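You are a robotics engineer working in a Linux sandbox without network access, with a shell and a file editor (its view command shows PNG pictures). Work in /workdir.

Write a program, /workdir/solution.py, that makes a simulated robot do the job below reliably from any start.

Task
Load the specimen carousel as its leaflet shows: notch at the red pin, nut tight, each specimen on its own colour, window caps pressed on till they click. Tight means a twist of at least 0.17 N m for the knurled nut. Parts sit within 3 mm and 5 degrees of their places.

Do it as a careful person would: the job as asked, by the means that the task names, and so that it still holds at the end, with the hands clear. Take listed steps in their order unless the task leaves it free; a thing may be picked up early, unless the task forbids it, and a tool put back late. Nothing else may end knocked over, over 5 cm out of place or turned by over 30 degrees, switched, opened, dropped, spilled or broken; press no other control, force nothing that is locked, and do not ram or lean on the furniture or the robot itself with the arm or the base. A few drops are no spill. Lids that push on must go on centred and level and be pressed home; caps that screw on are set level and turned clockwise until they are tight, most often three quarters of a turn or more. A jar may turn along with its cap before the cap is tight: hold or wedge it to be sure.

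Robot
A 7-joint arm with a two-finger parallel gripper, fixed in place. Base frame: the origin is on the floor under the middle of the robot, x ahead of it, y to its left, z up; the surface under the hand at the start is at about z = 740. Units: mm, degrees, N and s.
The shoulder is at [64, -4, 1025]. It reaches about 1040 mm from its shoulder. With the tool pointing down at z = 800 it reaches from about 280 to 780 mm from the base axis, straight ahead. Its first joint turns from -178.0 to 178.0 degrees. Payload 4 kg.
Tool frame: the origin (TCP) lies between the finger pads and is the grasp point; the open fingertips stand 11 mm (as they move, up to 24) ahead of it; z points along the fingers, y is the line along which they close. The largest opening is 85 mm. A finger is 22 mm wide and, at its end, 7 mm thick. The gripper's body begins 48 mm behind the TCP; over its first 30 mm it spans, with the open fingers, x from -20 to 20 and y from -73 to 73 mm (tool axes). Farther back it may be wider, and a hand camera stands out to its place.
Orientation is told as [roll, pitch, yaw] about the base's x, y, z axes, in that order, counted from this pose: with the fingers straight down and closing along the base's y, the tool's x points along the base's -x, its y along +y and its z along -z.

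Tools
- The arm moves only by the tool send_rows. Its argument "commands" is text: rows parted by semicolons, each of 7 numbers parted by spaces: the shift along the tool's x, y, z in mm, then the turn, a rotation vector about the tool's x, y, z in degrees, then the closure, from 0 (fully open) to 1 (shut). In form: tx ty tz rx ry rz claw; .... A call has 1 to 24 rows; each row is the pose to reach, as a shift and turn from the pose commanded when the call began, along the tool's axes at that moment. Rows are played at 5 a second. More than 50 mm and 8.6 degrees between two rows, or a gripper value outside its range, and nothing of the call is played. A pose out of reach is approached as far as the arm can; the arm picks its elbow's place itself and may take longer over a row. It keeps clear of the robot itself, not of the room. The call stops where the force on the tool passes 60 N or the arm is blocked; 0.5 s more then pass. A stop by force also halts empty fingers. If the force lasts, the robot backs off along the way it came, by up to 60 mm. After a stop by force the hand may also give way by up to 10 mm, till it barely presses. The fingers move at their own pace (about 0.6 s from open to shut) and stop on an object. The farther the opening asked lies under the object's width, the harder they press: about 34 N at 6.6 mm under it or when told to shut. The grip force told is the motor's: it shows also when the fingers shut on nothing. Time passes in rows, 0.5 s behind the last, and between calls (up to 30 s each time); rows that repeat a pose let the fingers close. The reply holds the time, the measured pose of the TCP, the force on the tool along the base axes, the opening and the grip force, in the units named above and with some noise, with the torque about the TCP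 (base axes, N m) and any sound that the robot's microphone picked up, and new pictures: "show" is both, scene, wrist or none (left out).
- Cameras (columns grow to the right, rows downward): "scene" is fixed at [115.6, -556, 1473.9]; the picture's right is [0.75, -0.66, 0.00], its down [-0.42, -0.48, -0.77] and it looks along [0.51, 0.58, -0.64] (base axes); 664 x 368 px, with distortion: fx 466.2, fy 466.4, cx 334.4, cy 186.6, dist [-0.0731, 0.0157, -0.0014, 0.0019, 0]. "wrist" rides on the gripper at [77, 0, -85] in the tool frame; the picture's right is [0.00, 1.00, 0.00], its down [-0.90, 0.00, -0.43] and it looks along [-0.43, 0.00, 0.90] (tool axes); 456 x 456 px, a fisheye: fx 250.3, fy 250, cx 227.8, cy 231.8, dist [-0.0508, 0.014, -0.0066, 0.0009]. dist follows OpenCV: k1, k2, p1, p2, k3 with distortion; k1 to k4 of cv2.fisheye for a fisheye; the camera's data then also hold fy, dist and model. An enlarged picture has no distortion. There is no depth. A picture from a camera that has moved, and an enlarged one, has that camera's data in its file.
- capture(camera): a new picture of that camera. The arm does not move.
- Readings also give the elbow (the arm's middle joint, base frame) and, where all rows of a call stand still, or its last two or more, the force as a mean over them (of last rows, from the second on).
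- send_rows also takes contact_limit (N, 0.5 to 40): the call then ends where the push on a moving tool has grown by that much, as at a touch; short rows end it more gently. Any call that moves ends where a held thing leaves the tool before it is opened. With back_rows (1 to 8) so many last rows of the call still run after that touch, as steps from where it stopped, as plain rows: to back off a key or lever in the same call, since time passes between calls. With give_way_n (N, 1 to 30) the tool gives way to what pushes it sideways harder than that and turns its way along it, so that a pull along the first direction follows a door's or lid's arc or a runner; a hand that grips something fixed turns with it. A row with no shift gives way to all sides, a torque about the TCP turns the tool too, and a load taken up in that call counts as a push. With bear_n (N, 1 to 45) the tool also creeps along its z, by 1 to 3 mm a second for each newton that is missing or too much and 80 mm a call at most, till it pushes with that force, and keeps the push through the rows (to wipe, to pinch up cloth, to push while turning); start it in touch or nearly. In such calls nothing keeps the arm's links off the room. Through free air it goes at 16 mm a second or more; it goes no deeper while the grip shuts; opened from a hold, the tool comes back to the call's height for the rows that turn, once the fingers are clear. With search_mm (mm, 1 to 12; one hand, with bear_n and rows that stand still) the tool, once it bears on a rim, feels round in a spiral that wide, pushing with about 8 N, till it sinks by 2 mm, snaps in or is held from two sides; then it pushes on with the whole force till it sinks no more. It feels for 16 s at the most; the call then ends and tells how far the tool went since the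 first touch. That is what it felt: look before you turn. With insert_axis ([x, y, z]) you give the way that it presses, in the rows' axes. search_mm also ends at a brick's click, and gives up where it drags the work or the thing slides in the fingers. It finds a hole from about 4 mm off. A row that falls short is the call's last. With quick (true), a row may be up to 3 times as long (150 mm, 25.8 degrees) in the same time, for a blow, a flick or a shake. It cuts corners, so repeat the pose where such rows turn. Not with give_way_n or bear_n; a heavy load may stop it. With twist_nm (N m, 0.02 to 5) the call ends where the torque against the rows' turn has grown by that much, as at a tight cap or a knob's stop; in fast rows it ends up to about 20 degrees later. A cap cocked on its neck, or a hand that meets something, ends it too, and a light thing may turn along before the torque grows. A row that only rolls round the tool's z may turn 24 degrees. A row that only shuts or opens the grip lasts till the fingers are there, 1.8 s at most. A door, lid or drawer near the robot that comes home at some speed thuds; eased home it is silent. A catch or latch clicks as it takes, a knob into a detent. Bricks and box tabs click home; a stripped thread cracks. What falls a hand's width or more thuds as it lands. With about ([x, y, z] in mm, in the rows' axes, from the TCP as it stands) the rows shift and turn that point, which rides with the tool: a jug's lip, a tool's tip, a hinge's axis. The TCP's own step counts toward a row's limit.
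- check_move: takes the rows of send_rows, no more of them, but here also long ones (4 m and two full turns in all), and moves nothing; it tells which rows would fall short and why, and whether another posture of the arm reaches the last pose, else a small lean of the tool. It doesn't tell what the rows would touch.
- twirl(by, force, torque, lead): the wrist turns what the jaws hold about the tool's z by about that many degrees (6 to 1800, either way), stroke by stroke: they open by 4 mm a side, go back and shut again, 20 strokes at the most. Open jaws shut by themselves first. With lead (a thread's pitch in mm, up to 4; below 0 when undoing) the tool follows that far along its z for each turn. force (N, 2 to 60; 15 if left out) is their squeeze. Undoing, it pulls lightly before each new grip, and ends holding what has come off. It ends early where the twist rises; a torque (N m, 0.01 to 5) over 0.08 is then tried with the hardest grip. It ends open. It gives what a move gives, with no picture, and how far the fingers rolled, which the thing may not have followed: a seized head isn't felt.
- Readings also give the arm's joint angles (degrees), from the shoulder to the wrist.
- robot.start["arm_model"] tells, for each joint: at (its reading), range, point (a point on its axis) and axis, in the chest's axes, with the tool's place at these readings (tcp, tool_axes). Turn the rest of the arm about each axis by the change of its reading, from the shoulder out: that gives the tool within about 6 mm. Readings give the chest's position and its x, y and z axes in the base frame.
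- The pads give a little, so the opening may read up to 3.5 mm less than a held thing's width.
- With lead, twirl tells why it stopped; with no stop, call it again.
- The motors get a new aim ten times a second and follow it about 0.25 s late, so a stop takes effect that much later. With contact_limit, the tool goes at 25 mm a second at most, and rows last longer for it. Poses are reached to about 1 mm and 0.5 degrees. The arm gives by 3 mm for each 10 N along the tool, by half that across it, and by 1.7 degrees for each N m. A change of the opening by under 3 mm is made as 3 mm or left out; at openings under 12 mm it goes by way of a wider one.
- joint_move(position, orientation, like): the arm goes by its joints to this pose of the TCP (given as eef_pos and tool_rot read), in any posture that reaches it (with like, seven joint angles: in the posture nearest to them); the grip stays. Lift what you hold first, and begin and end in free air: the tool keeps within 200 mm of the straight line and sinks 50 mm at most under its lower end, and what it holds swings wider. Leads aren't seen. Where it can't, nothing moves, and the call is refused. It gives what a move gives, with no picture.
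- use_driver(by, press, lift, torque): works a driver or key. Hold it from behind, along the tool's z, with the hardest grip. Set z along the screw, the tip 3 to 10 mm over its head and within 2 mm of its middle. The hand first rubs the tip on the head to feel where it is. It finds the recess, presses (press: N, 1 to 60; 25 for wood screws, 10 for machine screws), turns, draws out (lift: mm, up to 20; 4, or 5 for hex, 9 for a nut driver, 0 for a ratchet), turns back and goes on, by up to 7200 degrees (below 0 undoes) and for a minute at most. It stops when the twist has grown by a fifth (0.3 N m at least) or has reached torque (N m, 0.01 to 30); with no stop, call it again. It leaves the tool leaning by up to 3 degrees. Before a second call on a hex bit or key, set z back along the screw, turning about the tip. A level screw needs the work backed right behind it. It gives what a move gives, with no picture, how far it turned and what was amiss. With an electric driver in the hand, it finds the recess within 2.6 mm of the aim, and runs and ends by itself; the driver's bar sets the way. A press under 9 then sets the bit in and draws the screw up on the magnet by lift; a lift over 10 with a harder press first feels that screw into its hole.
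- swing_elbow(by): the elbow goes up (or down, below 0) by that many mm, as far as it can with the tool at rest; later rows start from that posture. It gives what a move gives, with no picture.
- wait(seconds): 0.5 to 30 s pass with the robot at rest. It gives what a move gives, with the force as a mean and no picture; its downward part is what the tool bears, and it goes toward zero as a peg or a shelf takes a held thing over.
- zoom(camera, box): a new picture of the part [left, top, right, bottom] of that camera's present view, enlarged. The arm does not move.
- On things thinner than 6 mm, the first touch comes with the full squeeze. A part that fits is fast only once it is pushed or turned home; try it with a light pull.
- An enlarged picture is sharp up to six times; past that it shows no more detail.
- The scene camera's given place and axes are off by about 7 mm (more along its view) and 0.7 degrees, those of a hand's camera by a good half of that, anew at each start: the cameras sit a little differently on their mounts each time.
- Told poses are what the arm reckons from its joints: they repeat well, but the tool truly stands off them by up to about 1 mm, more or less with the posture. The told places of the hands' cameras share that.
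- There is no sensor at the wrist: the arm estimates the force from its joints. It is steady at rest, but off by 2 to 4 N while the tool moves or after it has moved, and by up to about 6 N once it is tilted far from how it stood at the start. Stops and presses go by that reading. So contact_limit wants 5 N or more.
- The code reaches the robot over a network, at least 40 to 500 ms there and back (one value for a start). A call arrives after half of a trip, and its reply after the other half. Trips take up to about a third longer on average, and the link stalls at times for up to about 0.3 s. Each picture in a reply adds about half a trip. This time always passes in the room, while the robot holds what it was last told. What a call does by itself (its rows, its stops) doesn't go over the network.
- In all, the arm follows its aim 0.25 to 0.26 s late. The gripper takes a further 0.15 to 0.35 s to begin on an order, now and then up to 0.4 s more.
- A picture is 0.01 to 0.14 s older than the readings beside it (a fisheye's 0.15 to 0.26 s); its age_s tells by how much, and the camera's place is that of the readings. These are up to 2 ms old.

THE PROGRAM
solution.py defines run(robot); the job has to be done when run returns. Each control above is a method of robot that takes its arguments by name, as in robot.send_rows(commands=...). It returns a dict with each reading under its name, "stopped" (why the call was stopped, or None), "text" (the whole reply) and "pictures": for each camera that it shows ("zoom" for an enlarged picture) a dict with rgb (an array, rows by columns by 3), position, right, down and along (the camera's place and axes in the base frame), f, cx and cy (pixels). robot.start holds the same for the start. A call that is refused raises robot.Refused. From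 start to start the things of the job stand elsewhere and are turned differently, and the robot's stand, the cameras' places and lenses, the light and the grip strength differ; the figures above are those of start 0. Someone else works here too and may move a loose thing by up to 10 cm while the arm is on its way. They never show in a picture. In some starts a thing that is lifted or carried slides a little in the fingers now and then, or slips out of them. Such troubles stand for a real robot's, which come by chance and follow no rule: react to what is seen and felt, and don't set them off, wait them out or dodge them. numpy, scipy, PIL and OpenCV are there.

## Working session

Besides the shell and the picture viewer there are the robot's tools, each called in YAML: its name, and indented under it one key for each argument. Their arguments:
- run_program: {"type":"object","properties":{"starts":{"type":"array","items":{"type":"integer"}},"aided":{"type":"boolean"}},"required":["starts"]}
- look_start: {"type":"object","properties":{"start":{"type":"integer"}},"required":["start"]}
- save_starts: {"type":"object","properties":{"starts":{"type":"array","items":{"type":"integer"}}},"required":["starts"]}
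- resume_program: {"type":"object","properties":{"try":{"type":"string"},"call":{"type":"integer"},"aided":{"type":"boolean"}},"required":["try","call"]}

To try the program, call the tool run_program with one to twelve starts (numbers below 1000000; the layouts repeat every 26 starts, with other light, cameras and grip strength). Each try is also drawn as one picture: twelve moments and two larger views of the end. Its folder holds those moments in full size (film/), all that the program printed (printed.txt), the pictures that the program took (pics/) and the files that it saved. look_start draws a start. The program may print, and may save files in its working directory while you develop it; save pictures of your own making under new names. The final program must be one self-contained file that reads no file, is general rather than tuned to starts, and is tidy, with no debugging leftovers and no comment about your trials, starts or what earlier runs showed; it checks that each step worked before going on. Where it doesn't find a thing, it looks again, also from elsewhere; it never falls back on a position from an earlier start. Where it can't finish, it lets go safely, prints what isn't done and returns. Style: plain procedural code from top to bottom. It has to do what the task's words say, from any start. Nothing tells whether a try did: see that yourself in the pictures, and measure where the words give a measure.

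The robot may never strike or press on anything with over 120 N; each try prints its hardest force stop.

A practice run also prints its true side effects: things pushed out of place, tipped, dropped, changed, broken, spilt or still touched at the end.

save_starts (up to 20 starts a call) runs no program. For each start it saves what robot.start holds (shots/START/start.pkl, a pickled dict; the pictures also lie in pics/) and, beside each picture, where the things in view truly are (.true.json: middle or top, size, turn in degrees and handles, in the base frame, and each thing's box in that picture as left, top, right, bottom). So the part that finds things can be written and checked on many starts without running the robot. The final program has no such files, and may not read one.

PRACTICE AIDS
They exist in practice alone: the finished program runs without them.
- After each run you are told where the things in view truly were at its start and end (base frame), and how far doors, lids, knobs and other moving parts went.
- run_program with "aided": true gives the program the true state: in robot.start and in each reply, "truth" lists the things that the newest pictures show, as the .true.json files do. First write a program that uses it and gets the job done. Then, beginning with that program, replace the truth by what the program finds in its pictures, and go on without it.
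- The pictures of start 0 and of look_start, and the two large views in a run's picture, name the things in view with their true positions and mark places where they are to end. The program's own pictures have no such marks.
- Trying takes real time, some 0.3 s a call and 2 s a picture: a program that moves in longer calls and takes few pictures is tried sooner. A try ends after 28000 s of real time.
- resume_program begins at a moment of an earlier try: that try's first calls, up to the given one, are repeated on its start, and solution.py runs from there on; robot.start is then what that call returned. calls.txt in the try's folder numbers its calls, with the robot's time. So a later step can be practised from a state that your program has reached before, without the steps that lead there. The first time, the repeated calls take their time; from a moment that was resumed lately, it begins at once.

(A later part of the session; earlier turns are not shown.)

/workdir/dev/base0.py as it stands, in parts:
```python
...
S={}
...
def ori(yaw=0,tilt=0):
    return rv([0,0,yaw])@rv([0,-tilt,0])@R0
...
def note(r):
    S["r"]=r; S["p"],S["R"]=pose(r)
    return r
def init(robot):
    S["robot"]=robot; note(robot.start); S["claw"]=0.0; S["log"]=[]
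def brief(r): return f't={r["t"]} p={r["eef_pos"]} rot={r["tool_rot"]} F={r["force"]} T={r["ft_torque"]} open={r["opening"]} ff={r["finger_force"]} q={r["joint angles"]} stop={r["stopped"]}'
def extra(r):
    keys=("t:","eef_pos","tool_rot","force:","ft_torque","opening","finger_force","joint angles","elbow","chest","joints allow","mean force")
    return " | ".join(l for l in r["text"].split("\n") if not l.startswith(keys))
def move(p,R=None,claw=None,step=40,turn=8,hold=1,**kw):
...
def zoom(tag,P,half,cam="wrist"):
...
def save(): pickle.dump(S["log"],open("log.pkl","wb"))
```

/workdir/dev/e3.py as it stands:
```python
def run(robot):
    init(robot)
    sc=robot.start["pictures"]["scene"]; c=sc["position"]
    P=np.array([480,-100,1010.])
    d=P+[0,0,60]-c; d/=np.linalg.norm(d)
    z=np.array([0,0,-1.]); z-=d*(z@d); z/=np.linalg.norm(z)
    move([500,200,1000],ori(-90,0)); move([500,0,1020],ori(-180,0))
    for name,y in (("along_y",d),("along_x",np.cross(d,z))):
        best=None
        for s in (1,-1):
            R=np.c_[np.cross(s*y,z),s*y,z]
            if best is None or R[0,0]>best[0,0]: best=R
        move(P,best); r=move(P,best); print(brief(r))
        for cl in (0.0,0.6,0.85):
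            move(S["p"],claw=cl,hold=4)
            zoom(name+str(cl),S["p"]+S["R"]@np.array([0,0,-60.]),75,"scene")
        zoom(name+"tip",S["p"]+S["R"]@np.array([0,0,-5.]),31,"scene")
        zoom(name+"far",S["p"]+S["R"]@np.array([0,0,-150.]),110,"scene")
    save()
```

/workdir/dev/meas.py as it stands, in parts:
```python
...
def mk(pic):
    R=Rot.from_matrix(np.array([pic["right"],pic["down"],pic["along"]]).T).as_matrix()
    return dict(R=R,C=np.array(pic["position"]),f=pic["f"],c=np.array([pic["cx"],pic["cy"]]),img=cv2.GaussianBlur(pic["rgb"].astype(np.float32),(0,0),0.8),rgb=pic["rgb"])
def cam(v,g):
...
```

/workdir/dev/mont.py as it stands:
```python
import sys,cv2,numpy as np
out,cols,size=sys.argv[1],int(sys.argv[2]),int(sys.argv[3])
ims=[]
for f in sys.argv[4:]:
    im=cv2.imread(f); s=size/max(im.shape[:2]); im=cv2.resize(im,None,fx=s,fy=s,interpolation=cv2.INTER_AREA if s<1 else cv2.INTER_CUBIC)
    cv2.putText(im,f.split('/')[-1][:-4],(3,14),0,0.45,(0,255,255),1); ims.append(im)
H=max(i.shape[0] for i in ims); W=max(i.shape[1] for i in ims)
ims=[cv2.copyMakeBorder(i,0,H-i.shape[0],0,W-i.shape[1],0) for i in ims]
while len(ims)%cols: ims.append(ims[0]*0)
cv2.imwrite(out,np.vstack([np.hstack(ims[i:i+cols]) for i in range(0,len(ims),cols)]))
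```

View /workdir/pics/m.png

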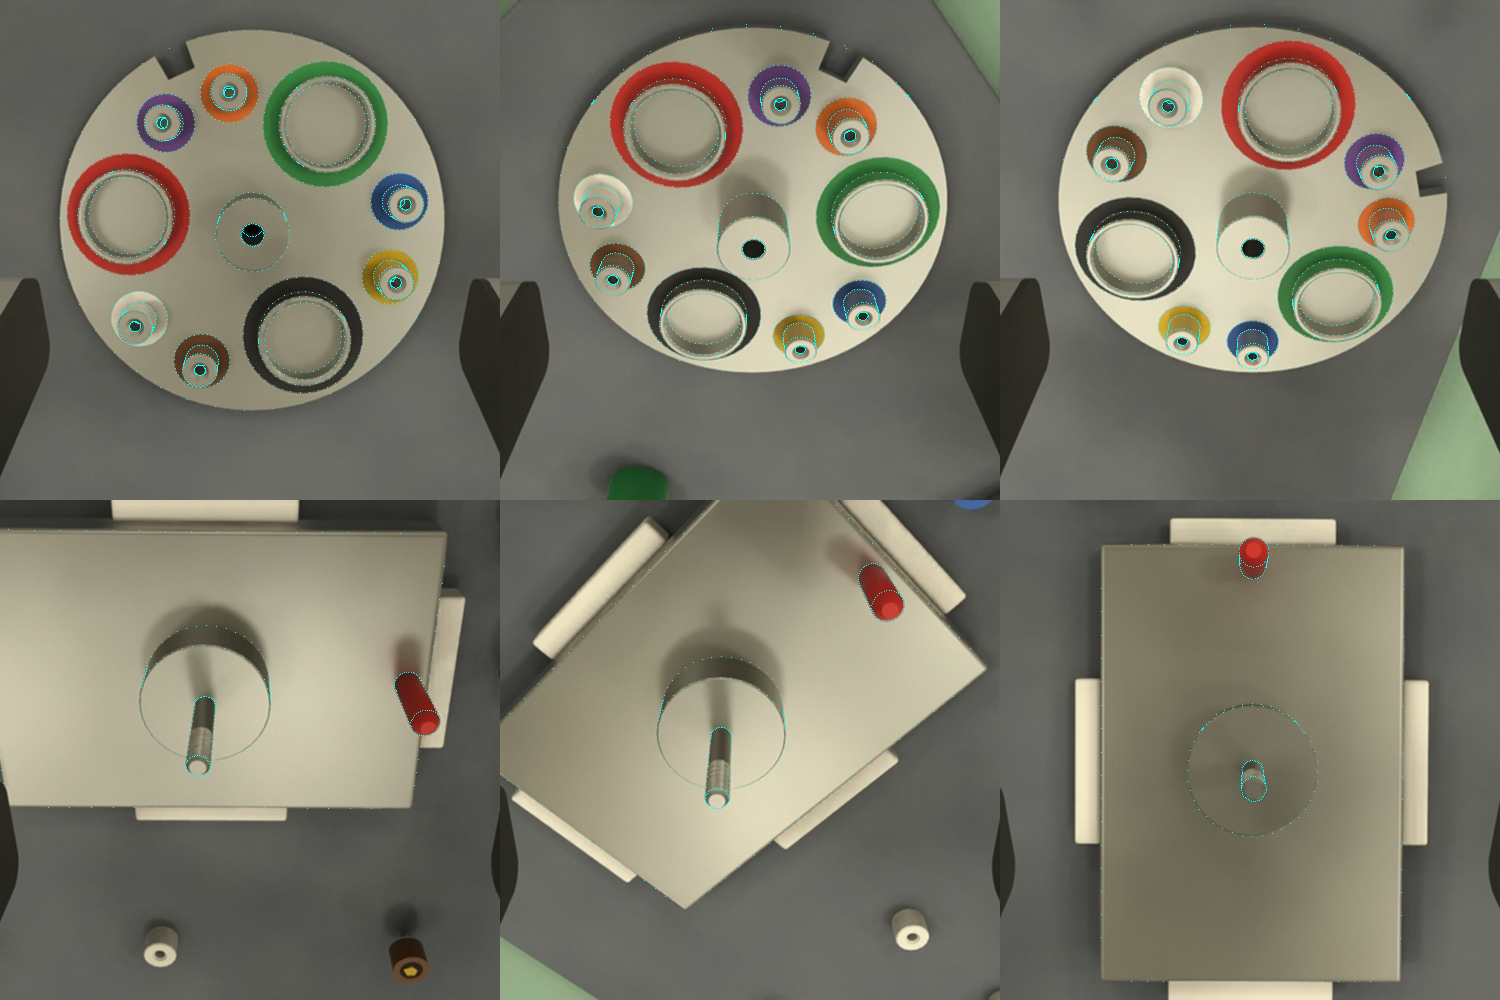

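```bash
cd /workdir
cat > dev/e4.py <<'E'
def go(p,R=None,**k):
    r=move(p,R,**k); print("   go",np.round(S["p"]-p,2),r["force"],r["opening"],r["finger_force"],r["stopped"]); return r
def tip(w): return 24-57.15+np.sqrt(57.15**2-(w/2-5.7)**2)
def pick(tag,c,ztip,w,R,wide=16):
    z=ztip+tip(w)
    go([*c,860],R,claw=1-(w+wide)/85); go([*c,z+25]); zoom(tag+"_pre",[*c,ztip],45)
    go([*c,z+8],step=10); go([*c,z],step=4)
    r=move(S["p"],claw=1.0,hold=2); print(tag,"grip",brief(r))
    go([*c,z+15],step=8); go([*c,860]); zoom(tag+"_held",S["p"]+[0,0,-20],40)
def put(tag,c,ztip,w,R,gap,force,search=None,half=45):
    z=ztip+tip(w)
    go([*c,860],R); go([*c,z+gap+15]);go([*c,z+gap+6],step=5); zoom(tag+"_over",S["p"]+[0,0,-28],half)
    go([*c,z+gap+2],step=2)
    r=go([*c,z-3],step=2,contact_limit=6); print(tag,"touch",brief(r))
    kw=dict(search_mm=search) if search else {}
    r=move(S["p"],hold=6,bear_n=force,**kw); print(tag,"bear",S["p"]-[*c,z],brief(r))
def letgo(tag,w,wide=8):
    r=move(S["p"],claw=1-(w+wide)/85,hold=2); print(tag,"open",brief(r))
    go(S["p"]+[0,0,25],step=10); zoom(tag+"_done",S["p"]+[0,0,-45],50); go([*S["p"][:2],860])
def run(robot):
    init(robot)
    move([500,200,1000],ori(-90,0))
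    sp=np.array([652.0,49.24])
    at=lambda r,a: sp+r*np.array([np.cos(np.radians(a+.25)),np.sin(np.radians(a+.25))])
    pick("plate",(703.95,264.25),752+11,22,ori(-90+25,0),12)
    put("plate",sp,752+28+11,22,ori(-90,0),31,10,half=70); letgo("plate",22)
    pick("nut",(746,95.3),752+7,24,ori(-90,0))
    put("nut",sp,752+49+7,24,ori(-90,0),10,6)
    for k in range(3):
        r=note(robot.twirl(by=1800,force=15,torque=0.25,lead=1.0)); print("twirl",brief(r),extra(r))
        if "twist" in r["text"] or "tight" in r["text"]: break
    letgo("nut",24)
    pick("mount",(577,304.3),752+8,25,ori(-90,0))
    put("mount",at(40,60),752+33+8,25,ori(-120,0),6,10); letgo("mount",25)
    pick("cap",(727,-205.7),752+8,33,ori(-120,0))
    put("cap",at(40,60),752+33+8,33,ori(-120,0),18,35); letgo("cap",33)
    pick("stub",(723,-62.7),752+10,12.7,ori(-90,0))
    put("stub",at(47.9,135),752+33+10,12.7,ori(-135,0),8,10); letgo("stub",12.7,6)
    zoom("end",[*sp,790],80)
    print([t for t in S["log"][-1][-1]])
    save()
E
cat dev/base0.py dev/e4.py > solution.py
```

```text
(no output)
```

run_program:
  starts: [0]
  aided: true

```text
start 0: the program ran to its end; ended at 327 s after 105 calls; force stops 0; side effects: none; picture: runs/007_start0/film.png
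truly, at the start (base frame, mm): carousel plate middle [704.0, 265.0, 762.0], turned -65.0 degrees; polished mount middle [538.0, 178.0, 761.0], turned 94.0 degrees; polished mount middle [585.0, 197.0, 761.0], turned 151.0 degrees; polished mount middle [577.0, 305.0, 761.0], turned -90.0 degrees; tall stub middle [589.0, -298.0, 749.0], turned 36.0 degrees; tall stub middle [745.0, 52.0, 761.0], turned 23.0 degrees; tall stub middle [508.0, -190.0, 749.0], turned 45.0 degrees; tall stub middle [626.0, -146.0, 761.0], turned -4.0 degrees; tall stub middle [504.0, -227.0, 749.0], turned -170.0 degrees; tall stub middle [723.0, -62.0, 761.0], turned 18.0 degrees; knurled nut middle [746.0, 96.0, 760.0], turned -159.0 degrees; window cap middle [770.0, 0.0, 762.0], turned 66.0 degrees; window cap middle [752.0, -138.0, 762.0], turned 79.0 degrees; window cap middle [727.0, -205.0, 762.0], turned -90.0 degrees
truly, at the end (base frame, mm): carousel plate middle [652.0, 49.0, 790.0], turned -90.0 degrees; polished mount middle [538.0, 178.0, 761.0], turned 94.0 degrees; polished mount middle [585.0, 197.0, 761.0], turned 151.0 degrees; polished mount middle [673.0, 84.0, 794.0], turned -120.0 degrees; tall stub middle [589.0, -298.0, 749.0], turned 36.0 degrees; tall stub middle [745.0, 52.0, 761.0], turned 23.0 degrees; tall stub middle [508.0, -190.0, 749.0], turned 45.0 degrees; tall stub middle [626.0, -146.0, 761.0], turned -4.0 degrees; tall stub middle [504.0, -227.0, 749.0], turned -170.0 degrees; tall stub middle [619.0, 83.0, 795.0], turned -28.0 degrees; knurled nut middle [652.0, 49.0, 809.0], turned -176.0 degrees; window cap middle [770.0, 0.0, 762.0], turned 66.0 degrees; window cap middle [752.0, -138.0, 762.0], turned 79.0 degrees; window cap middle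 [672.0, 84.0, 795.0], turned -90.0 degrees; loading stand middle [652.0, 49.0, 781.0], turned -91.0 degrees; carousel kit board middle [652.0, 50.0, 750.0], turned -90.0 degrees
t=[0.0, 0.1, -134.9] F=[0.5, 0.1, 1.2] T=[0.05, 0.19, -0.02] open=19.3 ff=0.1 q=[3.1, 47.5, -9.4, 78.1, 8.4, 54.9, 30.8] stop=None
   go [-0.1  0.  -5.1] [1.1, 0.1, -0.4] 19.3 0.0 None
   go [ 0.1 -0.4  0.4] [-0.1, 0.0, 0.3] 19.3 0.1 None
[{'name': 'carousel plate', 'centre': [652.0, 49.0, 790.0], 'size': [124.0, 124.0, 21.0], 'yaw': -90.0, 'tilt': 0, 'foot_top_z': [780.0, 801.0]}, {'name': 'polished mount', 'centre': [538.0, 178.0, 761.0], 'size': [25.0, 25.0, 18.0], 'yaw': 94.0, 'tilt': 0, 'foot_top_z': [752.0, 770.0]}, {'name': 'polished mount', 'centre': [585.0, 197.0, 761.0], 'size': [25.0, 25.0, 18.0], 'yaw': 151.0, 'tilt': 0, 'foot_top_z': [752.0, 770.0]}, {'name': 'polished mount', 'centre': [673.0, 84.0, 794.0], 'size': [25.0, 25.0, 18.0], 'yaw': -120.0, 'tilt': 0, 'foot_top_z': [785.0, 803.0]}, {'name': 'tall stub', 'centre': [589.0, -298.0, 749.0], 'size': [13.0, 13.0, 18.0], 'yaw': 36.0, 'tilt': 180, 'foot_top_z': [740.0, 758.0]}, {'name': 'tall stub', 'centre': [745.0, 52.0, 761.0], 'size': [13.0, 13.0, 18.0], 'yaw': 23.0, 'tilt': 0, 'foot_top_z': [752.0, 770.0]}, {'name': 'tall stub', 'centre': [508.0, -190.0, 749.0], 'size': [13.0, 13.0, 18.0], 'yaw': 45.0, 'tilt': 0, 'foot_top_z': [740.0, 758.0]}, {'name': 'tall stub', 'centre': [626.0, -146.0, 761.0], 'size': [13.0, 13.0, 18.0], 'yaw': -4.0, 'tilt': 0, 'foot_top_z': [752.0, 770.0]}, {'name': 'tall stub', 'centre': [504.0, -227.0, 749.0], 'size': [13.0, 13.0, 18.0], 'yaw': -170.0, 'tilt': 0, 'foot_top_z': [740.0, 758.0]}, {'name': 'tall stub', 'centre': [619.0, 83.0, 795.0], 'size': [13.0, 13.0, 18.0], 'yaw': -28.0, 'tilt': 0, 'foot_top_z':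 [786.0, 804.0]}, {'name': 'knurled nut', 'centre': [652.0, 49.0, 809.0], 'size': [24.0, 24.0, 16.0], 'yaw': -176.0, 'tilt': 0, 'foot_top_z': [801.0, 817.0]}, {'name': 'window cap', 'centre': [770.0, 0.0, 762.0], 'size': [33.0, 33.0, 20.0], 'yaw': 66.0, 'tilt': 0, 'foot_top_z': [752.0, 772.0]}, {'name': 'window cap', 'centre': [752.0, -138.0, 762.0], 'size': [33.0, 33.0, 20.0], 'yaw': 79.0, 'tilt': 0, 'foot_top_z': [752.0, 772.0]}, {'name': 'window cap', 'centre': [672.0, 84.0, 795.0], 'size': [33.0, 33.0, 20.0], 'yaw': -90.0, 'tilt': 0, 'foot_top_z': [785.0, 805.0]}, {'name': 'loading stand', 'centre': [652.0, 49.0, 781.0], 'size': [90.0, 130.0, 59.0], 'yaw': -91.0, 'tilt': 0, 'foot_top_z': [752.0, 811.0]}, {'name': 'carousel kit board', 'centre': [652.0, 50.0, 750.0], 'size': [620.0, 270.0, 21.0], 'yaw': -90.0, 'tilt': 0, 'foot_top_z': [740.0, 761.0]}]
```

```bash
cd /workdir; sed -e 's/ q=\[[^]]*\]//' runs/007_start0/printed.txt | grep -v "^\[{" | cut -c1-330; cd runs/007_start0/pics;  python3 ../../../dev/mont.py ../../../pics/m.png 6 250 *zoom.png
```

```text
   go [-0.55  0.55  0.9 ] [0.5, -0.4, 0.9] 34.4 0.0 None
   go [ 0.05 -0.25 -0.15] [1.5, -0.4, 1.1] 34.4 0.0 None
   go [0.55 0.25 0.85] [1.5, -0.7, 2.5] 34.4 0.1 None
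   go [-0.15  0.35 -1.15] [0.7, 0.0, 2.5] 34.4 0.1 None
plate grip t=12.3 p=[703.8, 264.6, 785.9] rot=[0.2, 0.0, -65.1] F=[-0.6, 0.1, 2.7] T=[-0.05, -0.06, 0.09] open=21.2 ff=33.8 stop=None
   go [ 0.25 -0.55  0.95] [1.6, -1.3, -2.4] 21.2 34.4 None
   go [-0.35  0.15 -0.9 ] [0.9, -0.4, -2.4] 21.2 33.9 None
   go [ 0.5  -0.54  0.4 ] [0.4, -1.0, -0.5] 21.2 33.3 None
   go [-0.1   0.86  0.45] [-0.3, 0.1, -1.5] 21.2 33.9 None
   go [ 0.2  -0.04 -0.35] [0.4, 0.6, -0.8] 21.2 33.9 None
   go [0.1  0.06 0.15] [0.5, -0.7, 0.3] 21.2 34.1 None
   go [0.   0.06 2.05] [0.2, 0.5, 3.0] 21.2 34.0 None
plate touch t=27.0 p=[652.0, 49.3, 813.8] rot=[0.1, 0.0, -89.6] F=[0.2, 0.5, 3.0] T=[0.09, -0.15, 0.01] open=21.2 ff=34.0 stop=None
plate bear [ 0.          0.06       -0.95371253] t=29.2 p=[652.0, 49.3, 813.8] rot=[0.1, 0.0, -89.6] F=[-1.3, 0.0, 8.0] T=[0.11, 0.03, 0.02] open=21.2 ff=33.7 stop=None
plate open t=31.8 p=[651.9, 49.3, 813.7] rot=[0.0, 0.0, -89.7] F=[0.0, -0.8, 0.8] T=[0.05, -0.1, -0.02] open=30.1 ff=0.1 stop=None
   go [ 0.3 -0.6 -3.9] [0.6, -0.2, -0.6] 30.1 0.0 None
   go [ 0.1 -0.8 -0.4] [0.7, -0.9, -0.5] 30.1 0.1 None
   go [-0.1  0.3 -0.8] [0.4, 0.9, 0.8] 40.0 0.0 None
   go [0.   0.4  0.75] [-0.1, 0.1, 1.0] 40.0 0.0 None
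   go [-0.2   0.1  -0.55] [0.6, -0.2, 2.3] 40.0 0.1 None
   go [-0.4   0.    0.05] [0.3, -0.4, 1.9] 40.0 0.1 None
nut grip t=43.0 p=[745.6, 95.3, 783.5] rot=[0.1, 0.0, -90.2] F=[1.4, -0.6, 2.7] T=[0.12, 0.24, -0.09] open=24.8 ff=34.1 stop=None
   go [ 0.7   0.   -0.55] [0.3, -0.5, -0.2] 24.8 34.0 None
   go [-0.1 -0.7 -0.3] [0.8, 0.3, 0.5] 24.8 34.0 None
   go [-0.6  -0.24  0.5 ] [2.1, -0.4, 0.2] 24.8 34.0 None
   go [0.4  1.06 0.35] [0.8, 0.1, 0.9] 24.8 34.3 None
   go [ 0.   -0.64 -0.25] [0.4, -0.7, 2.0] 24.8 34.0 None
   go [ 0.2  -0.34  0.15] [1.8, -0.1, 2.0] 24.8 33.4 None
  >> stopped in row 6: the force on the tool changed by as much as was asked; the commanded pose now lies on the row's line, as far along as the tool got
   go [ 0.1  -0.04  9.95] [0.9, -0.1, 2.6] 24.8 33.6 stopped in row 6: the force on the tool changed by as much as was asked; the commanded pose now lies on the row's line, as far along as the tool got
nut touch t=54.1 p=[652.1, 49.2, 838.6] rot=[-0.3, 0.0, -90.1] F=[0.9, -0.1, 2.6] T=[0.02, -0.01, 0.15] open=24.8 ff=33.6 stop=stopped in row 6: the force on the tool changed by as much as was asked; the commanded pose now lies on the row's line, as far along as the tool got
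nut bear [ 0.1        -0.04        6.94830548] t=56.3 p=[652.1, 49.2, 838.6] rot=[-0.3, 0.0, -90.1] F=[0.0, -0.1, 5.8] T=[0.01, 0.04, 0.15] open=24.8 ff=33.6 stop=None
twirl t=120.8 p=[652.1, 49.3, 836.5] rot=[0.5, 0.0, -9.6] F=[1.4, -0.5, 1.6] T=[0.14, 0.23, 0.19] open=37.3 ff=0.1 stop=None fingers rolled: 1000.0 | strokes: 6
twirl t=192.9 p=[652.3, 49.7, 835.0] rot=[0.3, -0.1, -0.1] F=[0.5, -0.3, -0.4] T=[-0.07, -0.04, -0.11] open=37.3 ff=0.0 stop=None fingers rolled: 890.0 | strokes: 6
twirl t=231.8 p=[652.1, 49.3, 834.4] rot=[-0.4, 0.1, 124.5] F=[0.6, 0.1, 0.6] T=[-0.13, 0.15, 0.04] open=37.3 ff=0.0 stop=the twist at the wrist rose to the torque asked for fingers rolled: 271.0 | strokes: 4 | stopped: the twist at the wrist rose to the torque asked for
nut open t=233.4 p=[652.1, 49.3, 834.4] rot=[-0.4, 0.1, 124.5] F=[0.5, 0.1, 0.8] T=[-0.12, 0.13, 0.02] open=32.4 ff=0.1 stop=None
   go [-0.4  0.3  0.2] [1.0, -0.9, -0.2] 32.4 0.0 None
   go [ 0.  -0.1 -0.6] [1.1, -0.8, -0.1] 32.4 0.0 None
   go [1.2 0.5 0.4] [0.4, -1.8, 0.1] 41.2 0.0 None
   go [-0.2  -1.1   0.01] [0.3, -0.8, 0.1] 41.2 0.0 None
   go [-0.5   0.5  -0.39] [0.2, 0.4, 1.0] 41.2 0.1 None
   go [ 0.8  -0.4   0.21] [-0.3, -0.3, 1.0] 41.2 0.1 None
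mount grip t=247.5 p=[577.8, 304.0, 784.0] rot=[0.2, 0.1, -90.2] F=[-0.2, -0.3, 1.3] T=[-0.11, -0.07, 0.07] open=24.8 ff=33.7 stop=None
   go [-0.3   0.6   0.61] [0.9, -0.4, -1.6] 24.8 33.9 None
   go [ 0.1 -0.1 -0.6] [0.4, 0.1, 0.1] 24.8 33.6 None
   go [ 0.25 -0.37 -0.3 ] [0.6, -0.4, -0.1] 24.8 33.7 None
   go [-0.05  0.53  0.11] [1.1, 0.3, 0.3] 24.8 34.1 None
   go [-0.35  0.13  0.21] [0.3, 0.7, 2.5] 24.8 33.7 None
   go [-0.05  0.13 -0.39] [1.0, -0.4, 1.8] 24.8 34.0 None
  >> stopped in row 6: the force on the tool changed by as much as was asked; the commanded pose now lies on the row's line, as far along as the tool got
   go [-0.15 -0.57  7.41] [1.2, -0.3, -0.2] 24.8 33.6 stopped in row 6: the force on the tool changed by as much as was asked; the commanded pose now lies on the row's line, as far along as the tool got
mount touch t=259.5 p=[671.7, 83.4, 821.0] rot=[-0.1, 0.0, -120.0] F=[1.2, -0.3, -0.2] T=[-0.01, 0.22, -0.13] open=24.8 ff=33.6 stop=stopped in row 6: the force on the tool changed by as much as was asked; the commanded pose now lies on the row's line, as far along as the tool got
mount bear [ 0.25133985 -0.56795258  0.50599151] t=261.6 p=[672.1, 83.4, 817.1] rot=[-0.1, 0.1, -119.9] F=[-3.7, -0.7, 9.2] T=[0.04, 0.15, 0.16] open=24.8 ff=33.8 stop=None
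mount open t=263.8 p=[672.2, 83.4, 817.2] rot=[-0.1, 0.0, -120.0] F=[0.5, -0.5, 0.5] T=[0.13, 0.17, 0.11] open=33.7 ff=0.0 stop=None
   go [-0.3  0.9 -5.9] [0.7, -0.2, 0.6] 33.7 0.1 None
   go [-0.1 -0.6  0.3] [1.6, -0.1, 0.4] 33.7 0.1 None
   go [-0.7 -0.7 -0.6] [-0.3, -0.3, 0.6] 49.7 0.0 None
   go [-0.3  -0.1   0.63] [1.7, -1.1, 0.4] 49.7 0.0 None
   go [0.   0.   0.83] [1.3, -0.7, -0.1] 49.7 0.0 None
   go [ 0.2  -0.4  -0.27] [0.9, -1.3, 1.0] 49.7 0.2 None
cap grip t=276.1 p=[727.6, -205.8, 782.7] rot=[-0.2, -0.3, -120.0] F=[0.9, -0.5, 0.4] T=[0.02, 0.07, -0.11] open=33.1 ff=33.9 stop=None
   go [-0.1  -0.1  -0.27] [1.0, -1.2, -1.2] 33.1 33.6 None
   go [-0.1  0.3  0. ] [1.9, 0.3, -0.6] 33.1 34.1 None
   go [0.45 0.33 0.2 ] [1.3, -0.6, -0.2] 33.1 33.9 None
   go [ 0.45 -0.17 -0.87] [1.0, -0.3, 1.8] 33.1 33.4 None
   go [0.05 0.03 0.33] [1.3, -0.9, 1.1] 33.1 33.6 None
   go [-0.05  0.03  0.03] [0.9, -0.5, 0.9] 33.1 34.1 None
   go [ 0.45 -0.07  2.73] [-0.6, -0.2, 5.1] 33.1 33.8 None
cap touch t=289.8 p=[672.3, 83.9, 815.7] rot=[0.1, 0.0, -120.0] F=[-0.6, -0.2, 5.1] T=[-0.11, 0.11, 0.14] open=33.1 ff=33.8 stop=None
  >> heard: snap
cap bear [ 0.55133985  1.03204742 -5.27025036] t=291.9 p=[672.4, 85.0, 810.7] rot=[0.6, 0.1, -120.0] F=[-12.2, -0.9, 34.6] T=[-0.33, 0.21, 0.07] open=33.1 ff=34.3 stop=None
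cap open t=295.1 p=[671.9, 85.5, 810.5] rot=[0.3, 0.1, -119.9] F=[-0.2, -0.7, 2.1] T=[0.34, 0.24, -0.05] open=41.2 ff=0.1 stop=None
   go [ -0.5  -1.7 -22.8] [-1.4, 0.2, -1.9] 40.9 0.0 None
   go [ 0.2 -0.3  0.8] [0.5, 0.1, -0.2] 40.9 0.1 None
   go [ 0.9 -0.2 -0.3] [1.6, 1.2, -0.7] 28.8 0.1 None
   go [-0.6  1.  -0.3] [0.8, 0.1, 0.4] 28.8 0.1 None
   go [ 0.6 -0.4 -0.6] [0.2, -0.5, 1.1] 28.8 0.1 None
   go [-0.4 -0.2  0.3] [1.0, -0.2, 1.6] 28.8 0.2 None
stub grip t=307.2 p=[722.7, -62.8, 786.7] rot=[0.0, 0.2, -89.9] F=[0.9, -0.4, 1.9] T=[-0.07, 0.18, 0.11] open=12.4 ff=33.9 stop=None
   go [-0.3  0.2  0.4] [0.3, -0.1, -0.9] 12.4 33.5 None
   go [ 0.5  0.2 -0.4] [0.4, 0.4, 0.7] 12.4 34.4 None
   go [-0.08 -0.76  0.5 ] [0.7, 0.3, -0.7] 12.4 33.7 None
   go [ 0.12  0.24 -0.3 ] [0.9, -2.3, 1.0] 12.4 34.0 None
   go [-0.18  0.14 -0.5 ] [-0.1, -0.9, 2.5] 12.4 33.7 None
   go [0.32 0.04 0.  ] [-0.3, -1.1, 1.8] 12.4 33.6 None
  >> stopped in row 8: the force on the tool changed by as much as was asked; the commanded pose now lies on the row's line, as far along as the tool got
   go [ 0.12 -0.26  4.6 ] [0.8, 0.4, 1.6] 12.4 34.1 stopped in row 8: the force on the tool changed by as much as was asked; the commanded pose now lies on the row's line, as far along as the tool got
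stub touch t=319.2 p=[618.1, 82.7, 820.6] rot=[0.0, 0.1, -134.9] F=[0.8, 0.4, 1.6] T=[-0.01, 0.21, 0.01] open=12.4 ff=34.1 stop=stopped in row 8: the force on the tool changed by as much as was asked; the commanded pose now lies on the row's line, as far along as the tool got
stub bear [ 0.41787949 -0.1623053   1.60369653] t=321.4 p=[618.4, 82.8, 820.6] rot=[0.0, 0.2, -134.9] F=[-2.2, 0.0, 9.7] T=[-0.02, 0.25, -0.01] open=12.4 ff=33.8 stop=None
stub open t=323.5 p=[618.4, 82.7, 820.6] rot=[0.0, 0.1, -134.9] F=[0.5, 0.1, 1.2] T=[0.05, 0.19, -0.02] open=19.3 ff=0.1 stop=None
   go [-0.1  0.  -5.1] [1.1, 0.1, -0.4] 19.3 0.0 None
   go [ 0.1 -0.4  0.4] [-0.1, 0.0, 0.3] 19.3 0.1 None
```

View /workdir/pics/m.png

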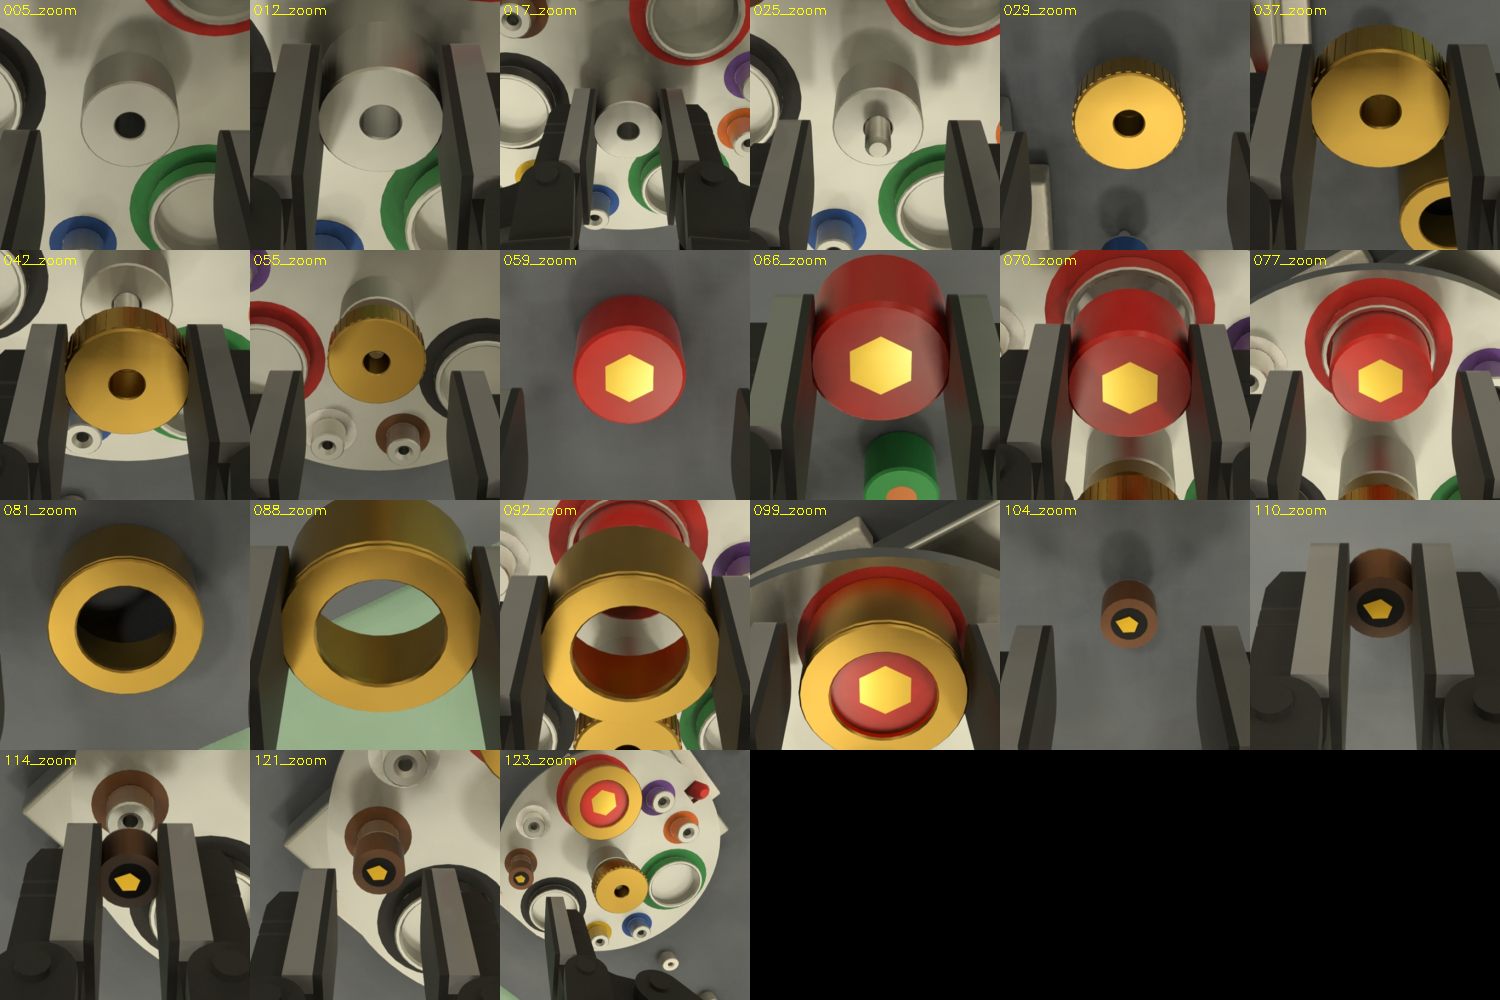

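```bash
cd /workdir
ls -l --time-style=full-iso runs/007_start0/ | head; python3 - <<'E'
import pickle,numpy as np,cv2,json
ims=[]
for s in range(12):
    d=pickle.load(open(f'shots/{s}/start.pkl','rb')); p=d['pictures']['scene']
    T=[t for t in json.load(open(f'shots/{s}/pics/000_scene.true.json'))['things'] if t['name']=='carousel plate'][0]
    a=np.radians(T['yaw']+65); R=np.array([[np.cos(a),-np.sin(a)],[np.sin(a),np.cos(a)]]); o=np.array(T['centre'][:2])-R@[52,215]
    y,x=np.meshgrid(np.arange(480,-480,-2.),np.arange(330,-330,-2.))
    P=np.c_[np.c_[x.ravel(),y.ravel()]@R.T+o,np.full(x.size,740.)]
    c=(P-p['position'])@np.array([p['right'],p['down'],p['along']]).T
    u=cv2.projectPoints(c,np.zeros(3),np.zeros(3),np.array([[p['f'],0,p['cx']],[0,p['fy'],p['cy']],[0,0,1]]),p['dist'])[0].reshape(*x.shape,2).astype(np.float32)
    im=cv2.remap(p['rgb'],u[...,0],u[...,1],cv2.INTER_LINEAR)[:,:,::-1].copy()
    for v in (135,160,200): im[int((330-v)/2),::4]=(0,0,255)
    cv2.putText(im,str(s),(5,20),0,.6,(0,255,255)); ims.append(im)
cv2.imwrite('pics/m.png',np.vstack([np.hstack(ims[i*3:i*3+3]) for i in range(4)]))
E
```

```text
total 14196
-rw-r--r-- 1 agent agent     2043 1970-01-01 00:00:00.000000000 +0000 calls.txt
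drwxr-xr-x 2 agent agent     4096 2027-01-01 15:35:00.234933277 +0000 film
-rw-r--r-- 1 agent agent  1340920 1970-01-01 00:00:00.000000000 +0000 film.png
-rw-r--r-- 1 agent agent 13159344 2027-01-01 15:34:50.278932801 +0000 log.pkl
drwxr-xr-x 2 agent agent     4096 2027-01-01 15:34:50.267019287 +0000 pics
-rw-r--r-- 1 agent agent    11760 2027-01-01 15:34:50.270932801 +0000 printed.txt
-rw-r--r-- 1 agent agent     5372 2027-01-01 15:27:38.285633576 +0000 solution.py
```

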